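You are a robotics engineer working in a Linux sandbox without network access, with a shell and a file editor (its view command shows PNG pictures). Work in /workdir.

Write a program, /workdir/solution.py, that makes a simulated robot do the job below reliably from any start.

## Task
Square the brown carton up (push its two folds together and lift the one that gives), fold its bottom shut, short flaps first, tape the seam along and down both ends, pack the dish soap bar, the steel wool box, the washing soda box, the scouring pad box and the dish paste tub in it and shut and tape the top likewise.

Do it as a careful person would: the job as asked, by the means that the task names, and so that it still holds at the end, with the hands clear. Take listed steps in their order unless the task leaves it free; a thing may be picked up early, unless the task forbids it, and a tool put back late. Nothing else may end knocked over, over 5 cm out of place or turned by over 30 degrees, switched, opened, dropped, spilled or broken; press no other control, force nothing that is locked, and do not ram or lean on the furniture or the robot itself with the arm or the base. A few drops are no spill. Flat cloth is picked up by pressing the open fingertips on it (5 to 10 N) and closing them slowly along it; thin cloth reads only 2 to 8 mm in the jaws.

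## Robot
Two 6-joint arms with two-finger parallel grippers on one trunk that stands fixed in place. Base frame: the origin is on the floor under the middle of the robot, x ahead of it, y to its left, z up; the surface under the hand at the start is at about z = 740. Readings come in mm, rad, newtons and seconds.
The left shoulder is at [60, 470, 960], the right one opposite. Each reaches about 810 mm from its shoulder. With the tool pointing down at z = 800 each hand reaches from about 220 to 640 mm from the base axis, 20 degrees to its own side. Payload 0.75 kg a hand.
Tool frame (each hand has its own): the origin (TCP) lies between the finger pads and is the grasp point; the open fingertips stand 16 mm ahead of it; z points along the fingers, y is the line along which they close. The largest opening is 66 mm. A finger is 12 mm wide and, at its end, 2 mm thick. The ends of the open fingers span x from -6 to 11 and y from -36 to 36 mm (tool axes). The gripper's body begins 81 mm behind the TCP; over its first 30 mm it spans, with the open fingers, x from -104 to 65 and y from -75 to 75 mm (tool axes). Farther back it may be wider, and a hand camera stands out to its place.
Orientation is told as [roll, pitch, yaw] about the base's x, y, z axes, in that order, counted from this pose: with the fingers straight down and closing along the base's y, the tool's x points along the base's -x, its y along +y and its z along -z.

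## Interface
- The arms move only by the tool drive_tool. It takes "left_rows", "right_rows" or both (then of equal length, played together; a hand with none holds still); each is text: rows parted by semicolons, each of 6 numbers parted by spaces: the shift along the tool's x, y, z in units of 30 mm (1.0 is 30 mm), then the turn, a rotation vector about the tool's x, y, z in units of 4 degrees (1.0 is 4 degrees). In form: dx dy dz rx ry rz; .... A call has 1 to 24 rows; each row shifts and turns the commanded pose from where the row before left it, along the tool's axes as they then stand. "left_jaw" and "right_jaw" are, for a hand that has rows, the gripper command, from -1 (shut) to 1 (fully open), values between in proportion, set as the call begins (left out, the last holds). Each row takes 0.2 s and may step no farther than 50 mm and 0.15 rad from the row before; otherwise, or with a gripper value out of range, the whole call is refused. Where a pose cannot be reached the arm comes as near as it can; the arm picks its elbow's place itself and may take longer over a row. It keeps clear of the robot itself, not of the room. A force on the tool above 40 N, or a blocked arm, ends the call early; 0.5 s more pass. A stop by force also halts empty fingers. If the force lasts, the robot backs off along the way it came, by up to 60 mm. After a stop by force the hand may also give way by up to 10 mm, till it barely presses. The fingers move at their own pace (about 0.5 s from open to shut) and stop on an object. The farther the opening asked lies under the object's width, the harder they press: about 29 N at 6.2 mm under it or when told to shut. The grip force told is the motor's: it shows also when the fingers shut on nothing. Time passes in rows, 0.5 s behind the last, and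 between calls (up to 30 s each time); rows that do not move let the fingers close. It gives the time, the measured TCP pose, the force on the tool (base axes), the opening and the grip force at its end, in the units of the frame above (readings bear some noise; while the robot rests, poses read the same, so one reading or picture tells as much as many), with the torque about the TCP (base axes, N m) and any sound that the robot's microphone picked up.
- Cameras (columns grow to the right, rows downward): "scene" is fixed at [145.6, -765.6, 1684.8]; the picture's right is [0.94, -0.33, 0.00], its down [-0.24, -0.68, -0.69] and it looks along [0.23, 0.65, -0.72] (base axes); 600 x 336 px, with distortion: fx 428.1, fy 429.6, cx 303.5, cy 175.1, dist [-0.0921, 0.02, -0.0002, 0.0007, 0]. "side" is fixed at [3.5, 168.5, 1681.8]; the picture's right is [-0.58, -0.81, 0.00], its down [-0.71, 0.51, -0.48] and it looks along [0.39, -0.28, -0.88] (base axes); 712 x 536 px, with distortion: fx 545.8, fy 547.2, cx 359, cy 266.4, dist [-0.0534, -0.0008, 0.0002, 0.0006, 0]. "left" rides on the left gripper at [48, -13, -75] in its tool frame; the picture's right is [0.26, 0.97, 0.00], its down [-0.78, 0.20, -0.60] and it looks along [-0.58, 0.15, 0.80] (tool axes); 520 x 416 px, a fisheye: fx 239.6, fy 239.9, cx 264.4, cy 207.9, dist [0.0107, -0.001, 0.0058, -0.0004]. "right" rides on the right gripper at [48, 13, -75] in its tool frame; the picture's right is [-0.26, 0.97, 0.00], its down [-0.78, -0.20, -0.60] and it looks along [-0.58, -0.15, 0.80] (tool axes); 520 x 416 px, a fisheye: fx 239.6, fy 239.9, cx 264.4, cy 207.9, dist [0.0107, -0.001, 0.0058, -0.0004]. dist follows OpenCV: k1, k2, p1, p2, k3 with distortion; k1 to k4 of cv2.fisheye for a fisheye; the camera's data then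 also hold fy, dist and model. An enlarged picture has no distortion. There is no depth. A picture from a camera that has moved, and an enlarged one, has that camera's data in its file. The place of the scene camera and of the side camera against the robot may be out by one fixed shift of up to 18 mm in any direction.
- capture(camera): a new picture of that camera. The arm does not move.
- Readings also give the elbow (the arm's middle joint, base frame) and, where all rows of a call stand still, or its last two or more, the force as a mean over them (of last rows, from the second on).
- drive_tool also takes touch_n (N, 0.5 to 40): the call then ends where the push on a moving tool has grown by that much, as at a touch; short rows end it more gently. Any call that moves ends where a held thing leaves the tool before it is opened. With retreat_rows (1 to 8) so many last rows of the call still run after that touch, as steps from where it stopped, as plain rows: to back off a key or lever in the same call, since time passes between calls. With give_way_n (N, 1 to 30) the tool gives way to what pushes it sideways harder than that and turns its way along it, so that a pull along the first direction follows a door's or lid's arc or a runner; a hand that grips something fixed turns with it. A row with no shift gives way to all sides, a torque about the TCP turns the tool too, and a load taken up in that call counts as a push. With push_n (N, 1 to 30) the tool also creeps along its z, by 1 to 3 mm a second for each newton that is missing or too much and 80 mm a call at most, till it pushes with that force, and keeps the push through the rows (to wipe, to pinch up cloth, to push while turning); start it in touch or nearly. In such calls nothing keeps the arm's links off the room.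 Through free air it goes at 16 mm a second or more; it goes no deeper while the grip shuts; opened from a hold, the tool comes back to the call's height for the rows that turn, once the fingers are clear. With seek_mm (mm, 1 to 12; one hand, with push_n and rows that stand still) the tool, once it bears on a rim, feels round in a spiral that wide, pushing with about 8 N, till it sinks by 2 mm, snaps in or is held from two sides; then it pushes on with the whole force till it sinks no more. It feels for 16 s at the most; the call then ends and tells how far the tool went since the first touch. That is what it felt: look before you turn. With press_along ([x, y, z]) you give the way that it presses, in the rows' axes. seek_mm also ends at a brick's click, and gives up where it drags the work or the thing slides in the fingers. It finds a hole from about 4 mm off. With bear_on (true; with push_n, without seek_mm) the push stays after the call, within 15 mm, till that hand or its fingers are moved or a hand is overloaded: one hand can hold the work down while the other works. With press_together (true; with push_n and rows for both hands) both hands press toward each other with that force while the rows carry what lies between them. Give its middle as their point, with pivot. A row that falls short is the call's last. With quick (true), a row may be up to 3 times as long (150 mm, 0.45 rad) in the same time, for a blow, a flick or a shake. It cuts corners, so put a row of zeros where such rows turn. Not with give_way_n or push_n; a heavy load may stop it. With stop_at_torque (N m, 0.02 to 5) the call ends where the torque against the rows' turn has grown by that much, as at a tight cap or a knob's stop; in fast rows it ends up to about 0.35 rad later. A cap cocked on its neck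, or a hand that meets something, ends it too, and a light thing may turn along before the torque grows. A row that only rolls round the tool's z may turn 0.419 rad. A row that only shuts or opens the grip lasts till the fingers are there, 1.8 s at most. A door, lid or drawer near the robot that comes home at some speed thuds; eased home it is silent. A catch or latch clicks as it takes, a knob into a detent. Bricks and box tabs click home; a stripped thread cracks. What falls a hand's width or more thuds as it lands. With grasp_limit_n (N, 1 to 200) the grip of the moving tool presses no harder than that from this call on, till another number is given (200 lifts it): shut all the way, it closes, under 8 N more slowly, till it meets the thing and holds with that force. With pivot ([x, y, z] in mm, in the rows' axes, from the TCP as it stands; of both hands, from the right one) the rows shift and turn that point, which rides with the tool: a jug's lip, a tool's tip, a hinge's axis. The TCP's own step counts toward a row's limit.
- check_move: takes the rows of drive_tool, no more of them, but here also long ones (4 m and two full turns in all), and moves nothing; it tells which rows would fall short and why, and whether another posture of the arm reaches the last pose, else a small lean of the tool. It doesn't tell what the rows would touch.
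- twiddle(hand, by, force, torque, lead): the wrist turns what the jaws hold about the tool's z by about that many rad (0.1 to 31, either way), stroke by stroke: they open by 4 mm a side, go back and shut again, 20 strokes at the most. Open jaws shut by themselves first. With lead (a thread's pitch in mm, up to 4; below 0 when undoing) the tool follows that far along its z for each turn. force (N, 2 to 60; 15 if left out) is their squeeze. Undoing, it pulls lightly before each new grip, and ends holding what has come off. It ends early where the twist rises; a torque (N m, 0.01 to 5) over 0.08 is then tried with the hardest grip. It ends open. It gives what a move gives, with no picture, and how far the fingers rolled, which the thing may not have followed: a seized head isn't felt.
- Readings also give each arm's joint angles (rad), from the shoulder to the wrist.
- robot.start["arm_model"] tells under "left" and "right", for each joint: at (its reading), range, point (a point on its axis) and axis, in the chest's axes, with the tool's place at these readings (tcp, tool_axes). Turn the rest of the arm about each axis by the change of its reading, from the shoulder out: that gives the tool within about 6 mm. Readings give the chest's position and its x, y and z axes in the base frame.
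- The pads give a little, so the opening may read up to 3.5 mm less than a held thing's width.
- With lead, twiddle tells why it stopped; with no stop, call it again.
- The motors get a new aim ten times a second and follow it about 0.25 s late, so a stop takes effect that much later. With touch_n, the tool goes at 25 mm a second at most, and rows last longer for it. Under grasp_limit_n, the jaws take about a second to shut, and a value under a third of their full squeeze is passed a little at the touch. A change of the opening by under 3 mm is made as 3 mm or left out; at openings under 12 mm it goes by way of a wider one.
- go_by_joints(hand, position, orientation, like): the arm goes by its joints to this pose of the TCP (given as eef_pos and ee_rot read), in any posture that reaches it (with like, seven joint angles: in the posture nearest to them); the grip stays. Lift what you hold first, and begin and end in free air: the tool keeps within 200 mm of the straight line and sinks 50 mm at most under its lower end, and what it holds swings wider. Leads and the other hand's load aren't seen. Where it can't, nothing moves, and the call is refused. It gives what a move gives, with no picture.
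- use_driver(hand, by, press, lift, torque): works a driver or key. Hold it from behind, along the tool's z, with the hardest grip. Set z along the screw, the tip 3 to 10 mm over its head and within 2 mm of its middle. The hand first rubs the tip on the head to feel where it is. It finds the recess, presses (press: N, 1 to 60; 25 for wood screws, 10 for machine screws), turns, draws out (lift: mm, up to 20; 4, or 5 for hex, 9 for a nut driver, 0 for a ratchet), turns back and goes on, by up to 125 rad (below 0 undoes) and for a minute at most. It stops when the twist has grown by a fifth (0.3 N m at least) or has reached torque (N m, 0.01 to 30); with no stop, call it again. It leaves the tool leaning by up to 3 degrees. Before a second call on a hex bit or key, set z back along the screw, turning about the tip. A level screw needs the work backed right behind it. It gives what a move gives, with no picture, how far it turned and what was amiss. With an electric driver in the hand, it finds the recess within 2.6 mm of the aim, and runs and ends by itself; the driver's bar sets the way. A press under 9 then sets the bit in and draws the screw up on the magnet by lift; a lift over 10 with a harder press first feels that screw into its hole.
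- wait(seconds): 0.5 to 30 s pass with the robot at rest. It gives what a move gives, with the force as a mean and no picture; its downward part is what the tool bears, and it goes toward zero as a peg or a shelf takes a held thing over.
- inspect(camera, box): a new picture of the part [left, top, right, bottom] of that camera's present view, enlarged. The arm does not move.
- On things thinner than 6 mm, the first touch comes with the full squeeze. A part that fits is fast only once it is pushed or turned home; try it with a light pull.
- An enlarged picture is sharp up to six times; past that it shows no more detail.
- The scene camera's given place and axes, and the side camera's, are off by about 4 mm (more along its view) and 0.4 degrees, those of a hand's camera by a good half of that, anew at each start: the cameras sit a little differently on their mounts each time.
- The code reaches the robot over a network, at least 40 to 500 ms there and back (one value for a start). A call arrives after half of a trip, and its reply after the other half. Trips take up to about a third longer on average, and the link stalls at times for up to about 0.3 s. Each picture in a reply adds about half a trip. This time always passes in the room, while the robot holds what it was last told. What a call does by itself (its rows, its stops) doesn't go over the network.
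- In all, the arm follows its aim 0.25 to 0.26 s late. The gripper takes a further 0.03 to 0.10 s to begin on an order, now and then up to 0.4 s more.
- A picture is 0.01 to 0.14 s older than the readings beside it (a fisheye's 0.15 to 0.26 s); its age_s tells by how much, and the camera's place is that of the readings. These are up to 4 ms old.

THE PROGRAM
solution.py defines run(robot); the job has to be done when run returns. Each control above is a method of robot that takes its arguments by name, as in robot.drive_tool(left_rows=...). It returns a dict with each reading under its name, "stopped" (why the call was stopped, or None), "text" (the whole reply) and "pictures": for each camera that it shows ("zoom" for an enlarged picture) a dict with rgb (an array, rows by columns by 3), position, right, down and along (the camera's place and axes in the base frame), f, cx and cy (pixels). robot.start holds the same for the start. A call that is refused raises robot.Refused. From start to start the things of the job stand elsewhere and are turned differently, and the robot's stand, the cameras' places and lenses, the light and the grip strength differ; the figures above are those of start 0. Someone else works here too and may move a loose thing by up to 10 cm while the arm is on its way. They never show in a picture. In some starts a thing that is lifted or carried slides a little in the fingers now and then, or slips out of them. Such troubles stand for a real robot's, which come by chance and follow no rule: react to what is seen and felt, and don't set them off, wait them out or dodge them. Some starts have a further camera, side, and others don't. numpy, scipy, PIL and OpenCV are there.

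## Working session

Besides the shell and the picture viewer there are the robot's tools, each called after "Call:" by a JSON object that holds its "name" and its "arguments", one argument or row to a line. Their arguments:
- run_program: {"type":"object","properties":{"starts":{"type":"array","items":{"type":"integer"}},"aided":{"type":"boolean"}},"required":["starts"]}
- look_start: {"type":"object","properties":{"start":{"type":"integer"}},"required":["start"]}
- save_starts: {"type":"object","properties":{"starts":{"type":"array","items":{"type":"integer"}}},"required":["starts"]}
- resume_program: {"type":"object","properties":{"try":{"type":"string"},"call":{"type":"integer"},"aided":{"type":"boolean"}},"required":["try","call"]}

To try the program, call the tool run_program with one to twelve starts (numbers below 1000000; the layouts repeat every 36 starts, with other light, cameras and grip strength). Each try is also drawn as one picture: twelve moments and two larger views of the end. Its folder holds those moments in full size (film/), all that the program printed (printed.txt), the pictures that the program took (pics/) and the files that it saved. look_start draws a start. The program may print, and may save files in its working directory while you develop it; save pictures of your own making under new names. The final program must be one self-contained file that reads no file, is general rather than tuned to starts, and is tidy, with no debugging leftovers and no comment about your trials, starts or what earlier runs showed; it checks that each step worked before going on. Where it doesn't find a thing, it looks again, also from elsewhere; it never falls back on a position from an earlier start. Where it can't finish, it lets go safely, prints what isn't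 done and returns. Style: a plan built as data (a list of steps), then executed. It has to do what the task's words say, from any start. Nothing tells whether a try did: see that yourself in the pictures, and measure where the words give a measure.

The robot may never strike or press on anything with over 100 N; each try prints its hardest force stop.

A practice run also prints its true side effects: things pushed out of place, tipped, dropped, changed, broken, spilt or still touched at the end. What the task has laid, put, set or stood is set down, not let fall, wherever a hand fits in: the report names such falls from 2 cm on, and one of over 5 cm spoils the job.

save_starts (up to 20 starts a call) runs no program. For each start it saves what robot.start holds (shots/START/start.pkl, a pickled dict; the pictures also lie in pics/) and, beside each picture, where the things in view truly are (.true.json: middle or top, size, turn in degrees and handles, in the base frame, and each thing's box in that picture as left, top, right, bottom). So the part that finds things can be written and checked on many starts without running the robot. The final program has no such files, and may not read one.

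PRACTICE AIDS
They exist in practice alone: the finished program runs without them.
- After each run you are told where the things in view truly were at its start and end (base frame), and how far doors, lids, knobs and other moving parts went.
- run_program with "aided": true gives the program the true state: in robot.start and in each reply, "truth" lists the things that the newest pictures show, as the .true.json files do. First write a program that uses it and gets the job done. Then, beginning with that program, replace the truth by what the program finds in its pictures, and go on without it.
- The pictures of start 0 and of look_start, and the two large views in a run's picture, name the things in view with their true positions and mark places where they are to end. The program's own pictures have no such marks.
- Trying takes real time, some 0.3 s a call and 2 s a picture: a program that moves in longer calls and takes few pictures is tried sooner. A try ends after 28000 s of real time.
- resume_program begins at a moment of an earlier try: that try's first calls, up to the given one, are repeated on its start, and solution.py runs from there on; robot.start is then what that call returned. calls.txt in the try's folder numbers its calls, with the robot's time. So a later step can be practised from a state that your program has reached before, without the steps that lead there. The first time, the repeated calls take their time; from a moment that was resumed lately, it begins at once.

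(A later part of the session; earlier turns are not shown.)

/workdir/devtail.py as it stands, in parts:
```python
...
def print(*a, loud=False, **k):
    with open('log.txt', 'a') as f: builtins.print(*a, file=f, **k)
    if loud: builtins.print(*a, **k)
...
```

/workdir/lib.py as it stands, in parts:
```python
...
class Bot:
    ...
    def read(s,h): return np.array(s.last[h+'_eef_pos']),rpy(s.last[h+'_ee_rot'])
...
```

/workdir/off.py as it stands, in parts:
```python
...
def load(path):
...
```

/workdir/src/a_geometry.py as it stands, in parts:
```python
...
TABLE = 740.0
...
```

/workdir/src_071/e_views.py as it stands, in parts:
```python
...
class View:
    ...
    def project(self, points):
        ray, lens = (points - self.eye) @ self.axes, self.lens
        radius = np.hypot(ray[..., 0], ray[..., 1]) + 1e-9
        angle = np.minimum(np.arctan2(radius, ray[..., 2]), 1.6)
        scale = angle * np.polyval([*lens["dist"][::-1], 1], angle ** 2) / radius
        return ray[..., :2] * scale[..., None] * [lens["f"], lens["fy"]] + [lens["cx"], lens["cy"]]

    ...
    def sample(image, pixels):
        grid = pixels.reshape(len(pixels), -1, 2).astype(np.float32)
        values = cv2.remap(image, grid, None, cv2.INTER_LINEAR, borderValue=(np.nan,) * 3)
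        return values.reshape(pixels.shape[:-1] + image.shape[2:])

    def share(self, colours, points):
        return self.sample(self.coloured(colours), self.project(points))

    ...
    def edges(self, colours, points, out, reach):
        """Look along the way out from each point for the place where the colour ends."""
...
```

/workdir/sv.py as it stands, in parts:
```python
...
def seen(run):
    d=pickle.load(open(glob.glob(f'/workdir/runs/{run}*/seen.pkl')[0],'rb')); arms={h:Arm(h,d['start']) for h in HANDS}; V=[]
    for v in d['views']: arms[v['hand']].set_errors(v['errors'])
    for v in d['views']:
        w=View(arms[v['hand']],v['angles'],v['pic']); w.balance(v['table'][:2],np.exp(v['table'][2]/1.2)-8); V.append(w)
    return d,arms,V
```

```bash
cd /workdir && cat devtail.py build.py dry.py lg.py; cat off.py topv.py
```

```text
# ================================================================ DEV TAIL
import pickle, json, glob, traceback
np.set_printoptions(precision=1, suppress=True, linewidth=200)
import sys; sys.path.insert(0, '/workdir')
import builtins
def print(*a, loud=False, **k):
    with open('log.txt', 'a') as f: builtins.print(*a, file=f, **k)
    if loud: builtins.print(*a, **k)
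CAL20 = {'left': np.radians([-.9, .5, -.5, 2.2, -.3, -3.4]), 'right': np.radians([.3, .1, 0, -.5, -.3, .2])}
_call = Rig.call
def call(s, name, **k):
    try:
        r = _call(s, name, **k)
    except s.robot.Refused as e:
        print('  REFUSED', name, e); raise
    s.n = getattr(s, 'n', 0) + 1
    if r.get('truth'): s.truth = r['truth']; TRUTHS.append((s.n, r['truth']))
    ex = [l for l in r['text'].split('\n') if not l.startswith(('t:', 'left_', 'right_', 'chest', 'left joints', 'right joints', 'truth', 'stops so far')) and 'of its own' not in l and l != 'taken' and l.strip()]
    if ex: print(f'  [{s.n}]', ' | '.join(ex)[:400])
    return r
Rig.call = call
_play = Rig.play
def play(s, rows, jaws, options):
    for h, rs in rows.items():
        a = s.arms[h]; Q = np.array([a.aim_q] + [r[1] for r in rs]); far = max(a.stretch(*r[0][:2]) for r in rs); room = min(a.room(q) for q in Q[1:]); m = abs(Q[1:, 4]).min(); dq = abs(np.diff(Q, axis=0)).max()
        near = min(np.hypot(*(r[0][0] - a.hand * r[0][1][:, 2] - a.shoulder)[:2]) for r in rs)
        if near < 200 or far > 585 or room < 0.03 or m < 0.15 or dq > 0.45: print(f'  IKWARN #{getattr(s,"n",0)+1} {h} near {near:.0f} far {far:.0f} room {room:.2f} q4 {m:.2f} dq {dq:.2f}', np.round(min(Q[1:], key=a.room), 2).tolist())
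    return _play(s, rows, jaws, options)
Rig.play = play
def _proj(c, P):
    import lib; return lib.project(c, P)
def zoomat(rig, cam, P, size, name=None):
    cam = cam if cam in rig.cams else 'scene'
    c = rig.cams[cam]; uv = _proj(c, np.array([P]))[0]; d = (np.array(P) - c['position']) @ c['along']; H, W = c['rgb'].shape[:2]
    w = min(W, max(size * c['f'] / d, W / 6)); h = w * H / W; x = np.clip(uv[0] - w / 2, 0, W - w); y = np.clip(uv[1] - h / 2, 0, H - h)
    r = rig.call('inspect', camera=cam, box=[int(v) for v in (x, y, x + w, y + h)]); cv2.imwrite(f'{rig.n:03d}_{name or cam}.png', r['pictures']['zoom']['rgb'][:, :, ::-1])
    return {t['name'].replace('brown carton ', ''): t for t in r.get('truth') or []}
def angles_of(T):
    nm = lambda n: ''.join({'left': 'L', 'right': 'R', 'front': 'F', 'back': 'K', 'top': 't', 'bottom': 'b', 'wall': 'w', 'flap': ''}.get(w, '?') for w in n.split())
    return ' '.join(f"{nm(n)}={t['now']:.0f}" for n, t in sorted(T.items(), key=lambda x: x[0].split()[-2:][0] * ('flap' in x[0]) + x[0]) if 'now' in t and (abs(t['now']) > 2.5) and not ('wall' in n and (n != 'left wall' or 86 < t['now'] < 92)))
def true_box(T):
    c = lambda n: np.array(T[n]['centre']) if n in T else None
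    F, K, L, R = c('brown carton'), c('back wall'), c('left wall'), c('right wall')
    if L is not None and R is not None: mid = (L + R) / 2
    elif F is not None and K is not None: mid = (F + K) / 2
    else: return None
    yaw = T['brown carton']['yaw'] if 'brown carton' in T else bearing(L - R)
    return mid, (yaw - 45) % 180 + 45
def goods_of(T, b):
    out = []
    for g in GOODS:
        if g.name in T and b:
            t = T[g.name]; l = Spot(b[0], b[1]).local(np.array(t['centre']))
            if abs(l[0]) < 130 and abs(l[1]) < 100: out.append(f"{g.name.split()[1]}{np.int32(l.round())} y{wrap(t['yaw'] - b[1] - 90, 180):.0f} t{t.get('tilt')}")
    return out
def note(job, tag, size=560, at=None, cam=None):
    rig = job.rig
    if not NOTES or getattr(job, 'step', 99) < NOTEFROM: return
    T = zoomat(rig, cam or DEVCAM, job.box.at(0, 0, 850) if at is None else at, size, 'n_' + tag.replace(' ', '_')); b = true_box(T); tl = T.get('brown carton', {}).get('tilt')
    print(f'#{rig.n} {tag}:', *[f"{h[0]}{rig.tip(h)} d{rig.pose(h)[0]-rig.aim(h)[0]} F{rig.force(h).round()}" for h in HANDS if np.linalg.norm(rig.aim(h)[0] - PARKED[h][0]) > 1], angles_of(T), *([f'box{b[0]} {b[1]:.0f}' + (f' tilt{tl}' if tl not in (90, None) else '')] if b else []), *(goods_of(T, b) if 13 < getattr(job, 'step', 0) < 22 else []))
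    if job.held and tag.startswith('roll '):
        lane = job.lane(); L = lambda v: np.array([v @ lane.along, v @ lane.across, v[2]]); p, R = rig.pose('right'); o, A = job.held; u = R @ A[:, 0]
        print(f'      rigid{lane.local(p+R@(o+A@ROLLER))-job.hinge*Z} lean {np.degrees(np.arctan2(-u@lane.along,-u[2])):.0f} F{L(rig.force("right"))} M{L(np.array(rig.now["right_moment"]))*100} w{rig.opening("right")}')
    return T
Job.note = note
def eyenote(s, tag, views, *facts):
    print(f'   eyes #{s.rig.n} {tag}:', *[np.round(f, 2).tolist() for f in facts])
    if SAVE:
        for v in views:
            if not hasattr(v, 'saved'): v.saved = len(VIEWS); VIEWS.append(dict(hand=v.arm.name, angles=v.angles, pic=v.lens, table=v.table, errors=v.arm.errors))
        FINDS.append((tag, s.rig.n, [v.saved for v in views], facts)); pickle.dump(dict(views=VIEWS, finds=FINDS, truth=TRUTHS, start=s.rig.begin), open('seen.pkl', 'wb'))
Eyes.note = eyenote
VIEWS, FINDS, TRUTHS, SAVE = [], [], [], True
def dump(job, index):
    rig = job.rig
    pickle.dump(dict(index=index, job={k: v for k, v in job.__dict__.items() if k not in ('rig', 'eyes')}, rig={k: v for k, v in rig.__dict__.items() if k not in ('robot',)},
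                     eyes={k: v for k, v in job.eyes.__dict__.items() if k != 'rig'}), open(f'state_{rig.n}.pkl', 'wb'))
class _U(pickle.Unpickler):
    def find_class(s, m, n): return globals()[n] if n in globals() and isinstance(globals()[n], type) and not m.startswith('numpy') else super().find_class(m, n)
import types
_m = types.ModuleType('devsol'); sys.modules['devsol'] = _m
for _n, _c in list(globals().items()):
    if isinstance(_c, type) and _c.__module__ == Rig.__module__ and _c is not Rig: _c.__module__ = 'devsol'; setattr(_m, _n, _c)
def run(robot):
    first = 0
    if RESUME:
        st = _U(open(RESUME, 'rb')).load(); first = st['index']
        job = Job.__new__(Job); job.rig = Rig.__new__(Rig); job.eyes = Eyes.__new__(Eyes)
        job.__dict__.update(st['job']); job.rig.__dict__.update(st['rig']); job.eyes.__dict__.update(st['eyes']); job.rig.robot = robot; job.eyes.rig = job.rig
        job.goods = {next(g for g in GOODS if g.name == k.name): v for k, v in job.goods.items()}
        if 'left_eef_pos' in robot.start: job.rig.now = robot.start
    else:
        job = Job(robot); job.rig.n = 0; job.rig.cams = dict(robot.start['pictures']); job.rig.begin = {k: v for k, v in robot.start.items() if k != 'pictures'}
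    if FIRST is not None: first = FIRST
    if EXTRA: return exec(open(EXTRA).read(), dict(globals(), job=job, rig=job.rig))
    for index, (label, action, *arguments) in enumerate(PLAN):
        if index < first: continue
        if index > UNTIL: break
        job.step = index
        try:
            action(job, *arguments)
        except Trouble as e:
            print('TROUBLE in', index, label, ':', e, loud=True); break
        except Exception:
            print(traceback.format_exc(), loud=True); break
        dump(job, index + 1); print(f'== {index} {label} done at call {job.rig.n} t={job.rig.now["t"]:.0f}')
import sys,glob,argparse
ap=argparse.ArgumentParser(); ap.add_argument('mode',nargs='?',default='dev'); ap.add_argument('-r'); ap.add_argument('-u',type=int,default=99); ap.add_argument('-f',type=int); ap.add_argument('-t',action='store_true'); ap.add_argument('-q',action='store_true'); ap.add_argument('-x'); ap.add_argument('-n',type=int,default=0); ap.add_argument('-c',default='side')
a=ap.parse_args()
s=''.join(open(f).read() for f in sorted(glob.glob('/workdir/src/*.py')))
if a.mode=='dev':
    r=None
    if a.r: t,c=a.r.split(':'); r=glob.glob(f'/workdir/runs/{t}*/state_{c}.pkl')[0]
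    s+=f'\nRESUME={r!r}; UNTIL={a.u}; FIRST={a.f}; TRUTH={a.t}; NOTES={not a.q}; NOTEFROM={a.n}; EXTRA={a.x!r}; DEVCAM={a.c!r}\n'+open('/workdir/devtail.py').read()
else:
    import re
    s=re.sub(r'\n *(self|job)\.note\(.*\)(?=\n)','',s); s=re.sub(r'\n    def note\(self.*\n        pass\n','',s)
open('/workdir/solution.py','w').write(s); compile(s,'solution.py','exec'); print(len(s.split('\n')),'lines')
"""offline dry run: python3 dry.py [layouts...]  (-v: all warnings; -s a:b step range to report)"""
import sys
exec(open('/workdir/off.py').read())
from collections import defaultdict
L=pickle.load(open('/workdir/layouts.pkl','rb')); ST=pickle.load(open('/workdir/shots/20/start.pkl','rb'))
def box_pts(x0,x1,y0,y1,d0,d1,sp=12):
    ax=[np.linspace(a,b,max(2,int(abs(b-a)/sp)+1)) for a,b in ((x0,x1),(y0,y1),(16-d0,16-d1))]; P=np.stack(np.meshgrid(*ax),-1).reshape(-1,3)
    on=sum((P[:,i]==ax[i][0])|(P[:,i]==ax[i][-1]) for i in range(3)); return P[on>=2] if sp<20 else P[on>=1]
PARTS={'rail':box_pts(-30,30,-75,75,92,120),'bigcam':box_pts(-104,-60,-22,22,108,155),'cam':box_pts(45,65,-24,24,88,108),'body':box_pts(-30,30,-30,30,120,230,20)}
def depth(P,prism):
    ring,other=prism; cap=np.cross(ring[1]-ring[0],ring[2]-ring[1]); n=np.vstack([np.cross(np.roll(ring,-1,axis=0)-ring,other-ring),cap,cap]); a=np.vstack([ring,ring[0],other[0]])
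    n*=np.sign(((a-(ring+other).mean(0)/2)*n).sum(1))[:,None]; n/=np.linalg.norm(n,axis=1)[:,None]; d=P@n.T-(a*n).sum(1); return np.where(d.max(1)>0,np.linalg.norm(np.maximum(d,0),axis=1) if len(n)==6 else d.max(1),d.max(1)).min()
def index(arm,q,gunat,wt):
    p,R,pts,ax=arm.chain(q); S,E,Wr=pts[0],pts[2],pts[3]; r=lambda P:(P-S)@heading(np.degrees(q[0]))/1000
    return 9.81*(0.793*r(S+(E-S)*0.68)+0.322*r(E+(Wr-E)*.35)+0.415*r(E+(Wr-E)*.84)+.115*r(Wr+40*R[:,2])+.45*r(Wr+95*R[:,2])+.17*r(Wr+150*R[:,2]))+wt*r(gunat)
class World: pass
class DryRig(Rig):
    def __init__(s):
        s.arms={h:Arm(h,ST) for h in HANDS}; s.now=dict(ST); s.t=0; s.jaw={h:66 for h in HANDS}; s.sounds=''; s.width=None
        for h in HANDS: Rig.take_over(s,h)
    def angles(s,h): return s.arms[h].aim_q if s.arms[h].aim_q is not None else Rig.angles(s,h)
    def lag(s,h): return vec(0,0,20*(W.step==3))
    def opening(s,h): return max(s.jaw[h],s.width or 2)
    def wait(s,t): s.t+=t
    def settle(s,*h,**k): s.t+=1.2
    def play(s,rows,jaws,options):
        n=len(next(iter(rows.values()))); s.t+=n*.2+.8*-(-n//24); s.jaw.update(jaws); s.sounds='rip rip'; import inspect as I; line=next(f'{f.filename.split("/")[-1][0]}{f.lineno}' for f in I.stack(0) if f.filename.split('/')[-1][0] in 'mnog')
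        for i in range(n):
            for h in rows:
                a=s.arms[h]; w,q,a.way=rows[h][i]; dq=abs(q-a.aim_q).max(); a.aim_q=q; a.push=w[2]; p,R=w[:2]; wr=p-a.hand*R[:,2]-a.shoulder
                for k,v in (('far',580-np.linalg.norm(wr)),('near',np.hypot(*wr[:2])-190),('room',(a.room(q)-.02)*100),('q4',(abs(q[4])-(.27 if W.job.held else .12))*100),('dq',(.5-dq)*100)): warn(h[0],k+(str(np.argmin(np.minimum(q-a.limits[:,0],a.limits[:,1]-q))) if k=='room' else ''),v,line)
            if 'right' in rows and s.arms['right'].way[1]<0 and s.arms['right'].push[2]>2.5-9*bool(W.job.held):
                a=s.arms['right']; p,R=s.aim('right')[:2]; hd=W.job.held; warn('r','lift',(11.3-index(a,a.aim_q,p+R@(hd[0]+hd[1]@GUN_WEIGHT_AT) if hd else p+R@TIP,5 if hd else a.push[2]+.5))*10,line)
            if CLEAR and (i%2==0 or i==n-1): s.clear(rows,line)
        return True
    def clear(s,hands,line):
        j=W.job; obs={'beam':[block(vec(60,0,796),vec(200,1200,76))],'table':[block(vec(W.near+400,W.left-600,720),vec(800,1200,40))]}
        if j.gun and not j.held: obs['gun']=solids(gun_bulk()[:2],j.gun); obs['leaf']=[block(vec(W.hub[0]+135,W.hub[1]-30,900),vec(60,420,320))]
        if j.hinge and W.label not in ('turn the carton over',): obs['box']=solids(standing_carton(j.hinge,W.flaps(j)),j.box)
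        obs['goods']=[b for g,sp in j.goods.items() for b in solids(g.shape(),sp)]
        cl={}
        for h in HANDS: p,R=s.aim(h)[:2]; cl[h]={k:p+P@R.T for k,P in PARTS.items()}
        if j.held:
            p,R=s.aim('right')[:2]; 
            if 'lay' not in W.label: cl['right']['roll']=p+(j.held[0]+corners_of(gun_bulk()[:1])@j.held[1].T)@R.T
        for h in hands:
            for k,P in cl[h].items():
                c=P.mean(0)
                for name,S in obs.items():
                    for b in S:
                        if (np.maximum(b.min((0,1))-P.max(0),P.min(0)-b.max((0,1)))).max()<8: warn(h[0],k+'-'+name,depth(P,b)-4,line)
        A,B=(np.concatenate(list(cl[h].values())+[s.tip(h)[None]]) for h in HANDS)
        if np.linalg.norm(A.mean(0)-B.mean(0))<400:
            from scipy.spatial import cKDTree; warn('b','hands',cKDTree(A).query(B)[0].min()-30,line)
def warn(h,k,v,line):
    if v<0:
        key=(W.step,h,k,line); W.warn[key]=min(W.warn.get(key,0),v)
class DryEyes(Eyes):
    def picture(s,h): s.rig.t+=.2; return None
    def survey(s):
        s.from_aside(HANDS)
        for h in HANDS: s.look(h,WORK_AREA,ALL_ROUND); s.look(h,GUN_AREA,((25,45,250),(0,50,330))); s.rig.park(h)
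        s.table_near,s.table_left=W.near,W.left; s.rig.t+=13; f=W.lay['flat']; return Spot(f[:2],f[2]),Spot(W.hub,W.lay['gunyaw'])
    def fit(s,name,views,model,colours,guess,*a): s.rig.t+=1.5; return Spot(guess[:2],guess[2]),guess[3:]
    def tape_on(s,*a): return [1,1,1]
    def held_gun(s,o,a): return o,a
    def goods(s,wanted,others,above=860):
        for x in (-130,120): s.look('right',GOODS_AREA+x*X,((0,70,300),(-40,55,280)),above)
        s.rig.t+=10; return {g:Spot(W.lay['goods'][g.name][:2],W.lay['goods'][g.name][2]) for g in wanted}
    def good(s,good,guess,others): s.look('right',guess.at(0,0,770),[(-25,58,220)],880); s.rig.width=good.size[1]-1; return guess
W=World(); CLEAR='-q' not in sys.argv
def flaps(j):
    if 'long' in W.label: return (90,90,90,90) if W.ops.get('folds') else (0,90,j.flaps[2],90)
    return (0,90,j.flaps[2] if 'top' not in W.label else 50,90) if 'short' in W.label else j.flaps
W.flaps=flaps
def traced(name):
    f=globals()[name]
    def g(*a,**k): W.ops[name]=W.ops.get(name,0)+1; W.log.append(name); return f(*a,**k)
    globals()[name]=g
for n in ('drag_gun','swing_handle','slide_gun','take_far_flap','drag'): traced(n)
Job.note=lambda j,tag,**k: W.ops.__setitem__('folds',1) if tag=='right folded' else None
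def dry(lay,lo=0,hi=99,times=False):
    W.lay=L[lay]; W.hub=np.array(L[lay]['hub'])+[16,0]*0 if False else np.array(L[lay]['hub'],float); W.near,W.left=EDGES[lay]; W.warn={}; W.log=[]
    j=W.job=Job.__new__(Job); j.rig=DryRig(); j.eyes=DryEyes(j.rig); j.box=j.hinge=j.gun=j.gun_home=j.held=None; j.flaps=UPRIGHT; j.goods={}; info=[]
    global CLEAR; want='-q' not in sys.argv
    for W.step,(W.label,f,*a) in enumerate(PLAN):
        if W.step>hi: break
        W.ops={}; t=j.rig.t; CLEAR=want and W.step>=lo
        try: f(j,*a)
        except Trouble as e: info.append(f'TROUBLE{W.step} {e}')
        if times: print(W.step,W.label,round(j.rig.t-t))
        if W.step in (7,12): info.append(f'box{W.step}={np.int32(j.box.centre[:2])},{j.box.yaw:.0f}')
        if W.step==6: info.append(f'ready={np.int32(j.gun.centre[:2]-W.hub)},{j.gun.yaw:.0f}')
        info+=[f'{W.step}:{k[:7]}'+(f'x{v}' if v>1 else '') for k,v in W.ops.items() if k!='folds' and (W.step,k) not in ((6,'swing_handle'),(7,'take_far_flap'),(20,'take_far_flap'),(24,'swing_handle'))or v>1]
    return j,info,{k:v for k,v in W.warn.items() if k[0]>=lo}
EDGES=pickle.load(open('/workdir/edges.pkl','rb'))
if __name__=='__main__':
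    a=[x for x in sys.argv[1:] if not x.startswith('-') and ':' not in x]; lo,hi=next((map(int,x.split(':')) for x in sys.argv[1:] if ':' in x),(0,99)); lays=list(map(int,a)) or range(36)
    def one(l):
        j,info,w=dry(l,lo,hi,'-t' in sys.argv); return l,j.rig.t,info,w
    import multiprocessing as mp; ALL=defaultdict(dict)
    for l,t,info,w in mp.Pool(2).imap(one,lays) if len(lays)>1 else map(one,lays):
        if '-i' in sys.argv or any('TROUBLE' in x for x in info): print(l,f't={t:.0f}',*info)
        for k,v in w.items(): ALL[k[:3]].setdefault(l,[0,set()]); ALL[k[:3]][l][0]=min(ALL[k[:3]][l][0],v); ALL[k[:3]][l][1].add(k[3])
    for k,d in sorted(ALL.items()):
        o=sorted(d,key=lambda l:d[l][0]); print(*k,f'n={len(d)}',' '.join(f'{l}:{d[l][0]:.0f}' for l in o[:4]),','.join(sorted(set().union(*[v[1] for v in d.values()]))))
"""python3 lg.py 071_start20 21 23 [-e] : compact log of steps a..b"""
import sys,re
run,a,b=sys.argv[1],int(sys.argv[2]),int(sys.argv[3]); step=None; L=open(f'/workdir/runs/{run}/log.txt').read().split('\n'); out=[]; cur=[]
for l in L:
    m=re.match(r'== (\d+) ',l); cur.append(l)
    if m:
        step=int(m[1])
        if a<=step<=b: out+=cur
        cur=[]
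if step is None or a<=step+1<=b: out+=cur
for l in out:
    if not l.strip() or ('IKWARN' in l and '-k' not in sys.argv) or ('eyes' in l and '-e' not in sys.argv) or ('rigid' in l and '-r' not in sys.argv) or l.startswith(('  File','    ')) and 'rigid' not in l: continue
    l=re.sub(r'-?\d+\.\d*',lambda m:str(round(float(m[0]))) if 'eyes' not in l or abs(float(m[0]))>1.1 else m[0],l); l=re.sub(r'\[ +','[',l); l=re.sub(r' +\]',']',l); l=re.sub(r' +',' ',l)
    l=re.sub(r'\(the readings.*','',l).replace('the force on the tool passed its limit','force').replace('heard: ','')
    if '-a' not in sys.argv: l=re.sub(r' [LRFK]b=(89|90)| Lw=8[5-9]| [LR]t=(89|90)','',l); l=re.sub(r' (soap|wool|soda|pad|paste)\[[^]]*\] y\S+ t\S+','',l)
    print(l[:210])
import pickle,glob,time,sys
for f in sorted(glob.glob('/workdir/src/*.py')): exec(compile(open(f).read(),f,'exec'))
np.set_printoptions(precision=1,suppress=True,linewidth=190)
from vw import sheet
def load(path):
    d=pickle.load(open(path,'rb')); arms={h:Arm(h,d['start']) for h in HANDS}; V=[]
    class Fake(Rig):
        def __init__(s): s.arms=arms
    rig=Fake()
    for v in d['views']:
        rig.now=v['now']; w=View(arms[v['hand']],rig.angles(v['hand']),v['pic']); w.tag=v['tag']; w.way=v.get('way'); w.tc=w.table_colour(); V.append(w)
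    for h in HANDS:
        t=np.median([w.tc[0] for w in V if w.arm.name==h and w.tc],axis=0)
        for w in V:
            if w.arm.name==h: w.balance(t,w.tc[1] if w.tc else 180)
    return d,arms,V
def draw(view,things,base=None):
    im=cv2.resize(view.lens['rgb'][:,:,::-1] if base is None else base,None,fx=2,fy=2,interpolation=cv2.INTER_CUBIC)
    for bodies,col in things:
        pairs,shares,out=outline(bodies,view.eye,6); P=view.project(between(corners_of(bodies),pairs,shares))
        for p in P: cv2.circle(im,tuple(np.int32(np.clip(p*2+.5,-99,9999)*8)),8,(255,0,255),-1,cv2.LINE_AA,3)
        m,_=match(view,bodies,col,3)
        for p in m[2]: cv2.circle(im,tuple(np.int32((p*2+.5)*8)),6,(255,0,0),-1,cv2.LINE_AA,3)
    return im
import sys,json,glob
sys.argv+=['-q']
src=open('dry.py').read().split("if __name__")[0]; exec(src)
def things(l):
    out={}
    for f in glob.glob(f'shots/{l}/pics/*.true.json'):
        T=json.load(open(f)); T=T if isinstance(T,list) else T.get('things',T)
        for t in T: out[t['name']]=t
    return out
K=0.42
def px(P): P=np.asarray(P,float); return np.int32(np.c_[(400-P[:,1])*K,(900-P[:,0])*K])
def poly(im,P,c,fill=False):
    h=cv2.convexHull(px(P)); cv2.fillConvexPoly(im,h,c) if fill else cv2.polylines(im,[h],True,c,1)
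ims=[]
for l in [int(x) for x in sys.argv[1:] if x[0]!='-']:
    im=np.full((int(720*K),int(1000*K),3),255,np.uint8); n,e=EDGES[l]; poly(im,[[n,e],[n,-700],[900,-700],[900,e]],(215,235,215),True)
    for name,t in things(l).items():
        if 'carton' in name or 'gun' in name: continue
        good=[g for g in GOODS if g.name==name]
        if 'corners' in t: poly(im,t['corners'],(200,120,200),True)
        else: poly(im,corners_of(solids([block(vec(0,0,0),vec(*t['size']))],Spot(vec(*t['centre']),t['yaw']))),tuple(map(int,good[0].ground[::-1]*.8)) if good else (200,120,200),True)
    for b in solids(gun_bulk(),Spot(np.array(L[l]['hub'],float),90)): poly(im,corners_of([b]),(150,150,255))
    j,info,w=dry(l,0,7)
    for b in solids(gun_bulk(),j.gun): poly(im,corners_of([b]),(0,0,220))
    poly(im,corners_of(solids([block(vec(0,0,0),vec(207,147,10))],j.box)),(0,80,140))
    cv2.circle(im,tuple(px([[60,-470]])[0].tolist()),int(660*K),(180,180,180)); cv2.putText(im,str(l),(5,20),0,.7,(0,0,0),2); ims.append(im)
while len(ims)%3: ims.append(ims[0]*0)
cv2.imwrite('v/top.png',np.vstack([np.hstack(ims[i:i+3]) for i in range(0,len(ims),3)]))
```

```bash
cd /workdir; cat tp.py ed.py; ls runs | tail -30
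```

```text
"""python3 tp.py RUN... : one line per taping pass"""
import sys,re,glob
for pat in sys.argv[1:]:
  for f in sorted(glob.glob(f'/workdir/runs/{pat}*/log.txt')):
    out=[]; on=False
    for l in open(f):
        if re.match(r'== \d+ take the tape gun',l): on=True; out=[]; continue
        if not on: continue
        if 'heard' in l or 'stopped' in l: out.append(''.join(w[0].upper() for w in re.findall(r'rip|snap|stopped',l.replace('stopped','Xstopped')) if w!='stopped')+('!' if 'stopped' in l else ''))
        m=re.match(r'\s+rigid\[(.*?)\] lean (\S+)',l)
        if m: v=[round(float(x)) for x in m[1].split()]; out.append(f'({v[0]},{v[2]})')
        if l.startswith(('==','TROUBLE')): print(f.split('/')[-2][4:],l.split()[1],' '.join(out)[:420]); on=False
def sub(path,a,b,n=1):
    path='/workdir/'+{'a':'src/a_geometry.py','b':'src/b_arms.py','c':'src/c_rig.py','d':'src/d_shapes.py','e':'src/e_views.py','f':'src/f_calibrate.py','g':'src/g_eyes.py','m':'src/m_job.py','n':'src/n_gun.py','o':'src/o_pack.py','z':'src/z_plan.py'}.get(path,path)
    s=open(path).read(); assert s.count(a)>=1,(path,a); assert n!=1 or s.count(a)==1,('many',a); open(path,'w').write(s.replace(a,b))
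069_start0
069_start1
069_start20
069_start24
069_start33
069_start4
069_start5
069_start9
070_start0
070_start1
070_start10
070_start15
070_start20
070_start22
070_start24
070_start32
070_start33
070_start4
070_start5
070_start9
071_start0
071_start1
071_start15
071_start20
071_start24
071_start32
071_start33
071_start4
071_start5
071_start9
```

```bash
cd /workdir; echo; python3 tp.py 071; python3 topv.py 24 33 15 10 14 34 2>&1 | tail -5
```

```text
start0 9 (-133,-31) (-101,-52) (-90,1) (-87,-53) (-76,0) (-75,-54) RR (-64,-1) (-100,30) RR (-45,16) RR R (44,15) RR R (130,1) (138,29) R (101,15) (100,-18) S (216,-11)
start0 23 (-131,-32) R (-98,-53) SR (-91,-1) (-95,30) SR (-39,14) RR RR (50,13) RR R (130,2) (140,27) R (114,6) (112,-22) S (218,-12)
start15 9 (-131,-29) (-100,-61) R (-98,-11) (-96,24) R (-38,10) RR RR (49,9) RRR (131,-1) (139,27) (104,9) (100,-17) (92,10) (91,-16) (83,10) SR (80,-17) R S (216,-11)
start20 9 (-137,-16) (-99,-61) R (-97,-14) (-96,22) SR (-38,10) RR R (46,9) RRR (131,-2) (139,30) (103,12) (99,-17) (92,12) (89,-16) (82,13) R (79,-16) R S (217,-12)
start20 23 (-134,-15) (-104,-59) (-93,-16) (-91,-61) (-84,-14) (-82,-60) (-75,-13) (-96,22) (-63,10) (-92,24) (-56,-6) (-90,25) (-57,-15) (37,-5) (-43,30) (52,-12) (-43,30) (54,-21) (118,11) (33,34) (126,-3) (34,31) (132,-15) (136,22) (108,26) (101,-34) (100,4) (96,-32) (92,4) (90,-31) (210,-12)
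start24 9 (-136,-11) (-93,-102) ! (-100,-106) ! (-90,-99) ! (-93,-87) (-71,-56) ! (-82,-61) (-90,23) R (-69,-9) R S (59,-14) (-46,30) (59,-27) (-46,30) (60,-37) (125,-5) (32,31) (128,-16) (33,30) (132,-27) (132,28) (92,7) (91,-49) (84,6) (82,-47) (73,8) (72,-47) (210,-15)
start32 9 (-136,-13) (-99,-60) RR (-97,-15) (-94,19) R (-38,10) RR R (48,9) RR R (129,-10) (133,22) R (115,-1) R (112,-55) S (215,-18)
start32 23 ! (70,56) ! (-18,64) ! (-28,79) ! (-26,80) ! (-21,86) ! (-19,87) ! (-15,91) ! (-17,94) ! (-12,98) ! (-1,97) ! (-6,97) ! (1,96) ! (-9,97) ! (-10,19) (-53,42) (51,-12) (-55,41) (52,-21) (114,-4) (24,33) (116,-13) (23,36) (119,-24) (119,24) (79,3) (78,-44) (71,-11) (69,-63) (63,-11) (60,-63) (208,-22)
start33 9 (-137,-15) (-96,-61) (-94,-17) (-81,-60) RR (-81,-18) (-95,19) R (-42,13) RR R (44,11) R R (124,-8) (131,21) (91,12) (88,-21) R (103,-2) (103,-50) S (212,-18)
start33 23 (-138,-18) R (-99,-55) SRR (-92,-4) (-94,26) R (-41,11) RR RR (41,9) R R (122,-7) (129,22) R (109,0) RSR (108,-52) S (209,-23)
start4 9 (-137,-21) (-96,-62) RR (-95,-15) (-94,19) R (-40,13) RR RR (43,13) RR R (129,-4) (135,24) R (116,-1) R (114,-55) S (215,-14)
start5 9 (-136,-22) (-95,-62) R (-94,-19) (-94,18) SR (-36,10) RR R (50,10) RR R (130,-13) (133,20) R (108,-33) (106,-60) S (213,-22)
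start5 23 (-132,-25) R (-97,-64) SR (-96,-19) (-95,16) SR (-40,11) RR RR (38,9) RR R (126,-9) (130,21) RSR! (104,-40) (101,-27) R! (103,-72)
start9 9 (-133,-18) (-101,-59) R (-99,-11) (-97,23) R (-37,11) RR RR (47,10) RR R (129,-3) (134,26) (97,12) (96,-18) (87,12) (85,-17) R (78,11) R (76,-17) R S (214,-16)
    return self.find("flat carton", self.from_aside(HANDS), HANDS, 860, lambda: lying_carton(2), "card", guess)[0]
           ~~~~~~~~~^^^^^^^^^^^^^^^^^^^^^^^^^^^^^^^^^^^^^^^^^^^^^^^^^^^^^^^^^^^^^^^^^^^^^^^^^^^^^^^^^^^^^^^^^^^
  File "/workdir/src/g_eyes.py", line 84, in find
    best = max(best, fit, key=lambda pair: pair[0])
TypeError: '>' not supported between instances of 'Spot' and 'int'
```

```bash
cd /workdir && cat ld.py; echo ----; cat sv.py | head -30; ls runs/07*/seen.pkl | wc -l; grep -h "survey" runs/07*/log.txt | sed 's/.*\]\] //' | tr '\n' ';'
```

```text
exec(open('/workdir/off.py').read())
import types
class _U(pickle.Unpickler):
    def find_class(s,m,n): return globals()[n] if n in globals() and isinstance(globals()[n],type) and not m.startswith('numpy') else super().find_class(m,n)
def state(path):
    st=_U(open(path,'rb')).load(); job=Job.__new__(Job); job.rig=Rig.__new__(Rig); job.eyes=Eyes.__new__(Eyes)
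    job.__dict__.update(st['job']); job.rig.__dict__.update(st['rig']); job.eyes.__dict__.update(st['eyes']); return job
----
# offline access to a run's seen.pkl
exec(open('/workdir/off.py').read())
def seen(run):
    d=pickle.load(open(glob.glob(f'/workdir/runs/{run}*/seen.pkl')[0],'rb')); arms={h:Arm(h,d['start']) for h in HANDS}; V=[]
    for v in d['views']: arms[v['hand']].set_errors(v['errors'])
    for v in d['views']:
        w=View(arms[v['hand']],v['angles'],v['pic']); w.balance(v['table'][:2],np.exp(v['table'][2]/1.2)-8); V.append(w)
    return d,arms,V
22
0.95 234.0 288.0;0.95 274.0 332.0;0.97 276.0 330.0;0.95 270.0 326.0;0.94 278.0 224.0;0.93 280.0 228.0;0.97 228.0 372.0;0.94 274.0 224.0;0.94 274.0 328.0;0.95 220.0 174.0;0.95 314.0 222.0;0.95 228.0 176.0;0.96 234.0 286.0;0.95 274.0 332.0;0.94 270.0 326.0;0.95 276.0 226.0;0.96 228.0 372.0;0.94 274.0 224.0;0.94 274.0 328.0;0.96 222.0 172.0;0.95 314.0 224.0;0.96 228.0 176.0;
```

```bash
cd /workdir && cat > te.py <<'E'
exec(open('/workdir/sv.py').read())
EDGES=pickle.load(open('/workdir/edges.pkl','rb'))
ims=[]
for run in ('071_start5','071_start0'):
    d,arms,V=seen(run); views=[V[i] for i in d['finds'][0][2]]
    xs=np.arange(760,150,-2.0); ys=np.arange(480,-500,-2.0); grid=np.stack(np.meshgrid(xs,ys,TABLE,indexing='ij'),-1)[:,:,0]
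    S=np.array([v.share('table',grid) for v in views]); m=np.ma.median(np.ma.masked_invalid(S),axis=0).filled(.5)
    C=np.array([v.sample(v.rgb,v.project(grid))+0*v.share('table',grid)[...,None] for v in views]); c=np.ma.median(np.ma.masked_invalid(C),axis=0).filled(0)
    ims.append(np.hstack([c[...,::-1],np.dstack([m*255]*3)])); print(run,EDGES[int(run.split('start')[1])%36])
cv2.imwrite('v/te.png',np.vstack(ims).astype(np.uint8))
E
python3 te.py
```

```text
071_start5 (270, 225)
071_start0 (220, 325)
```

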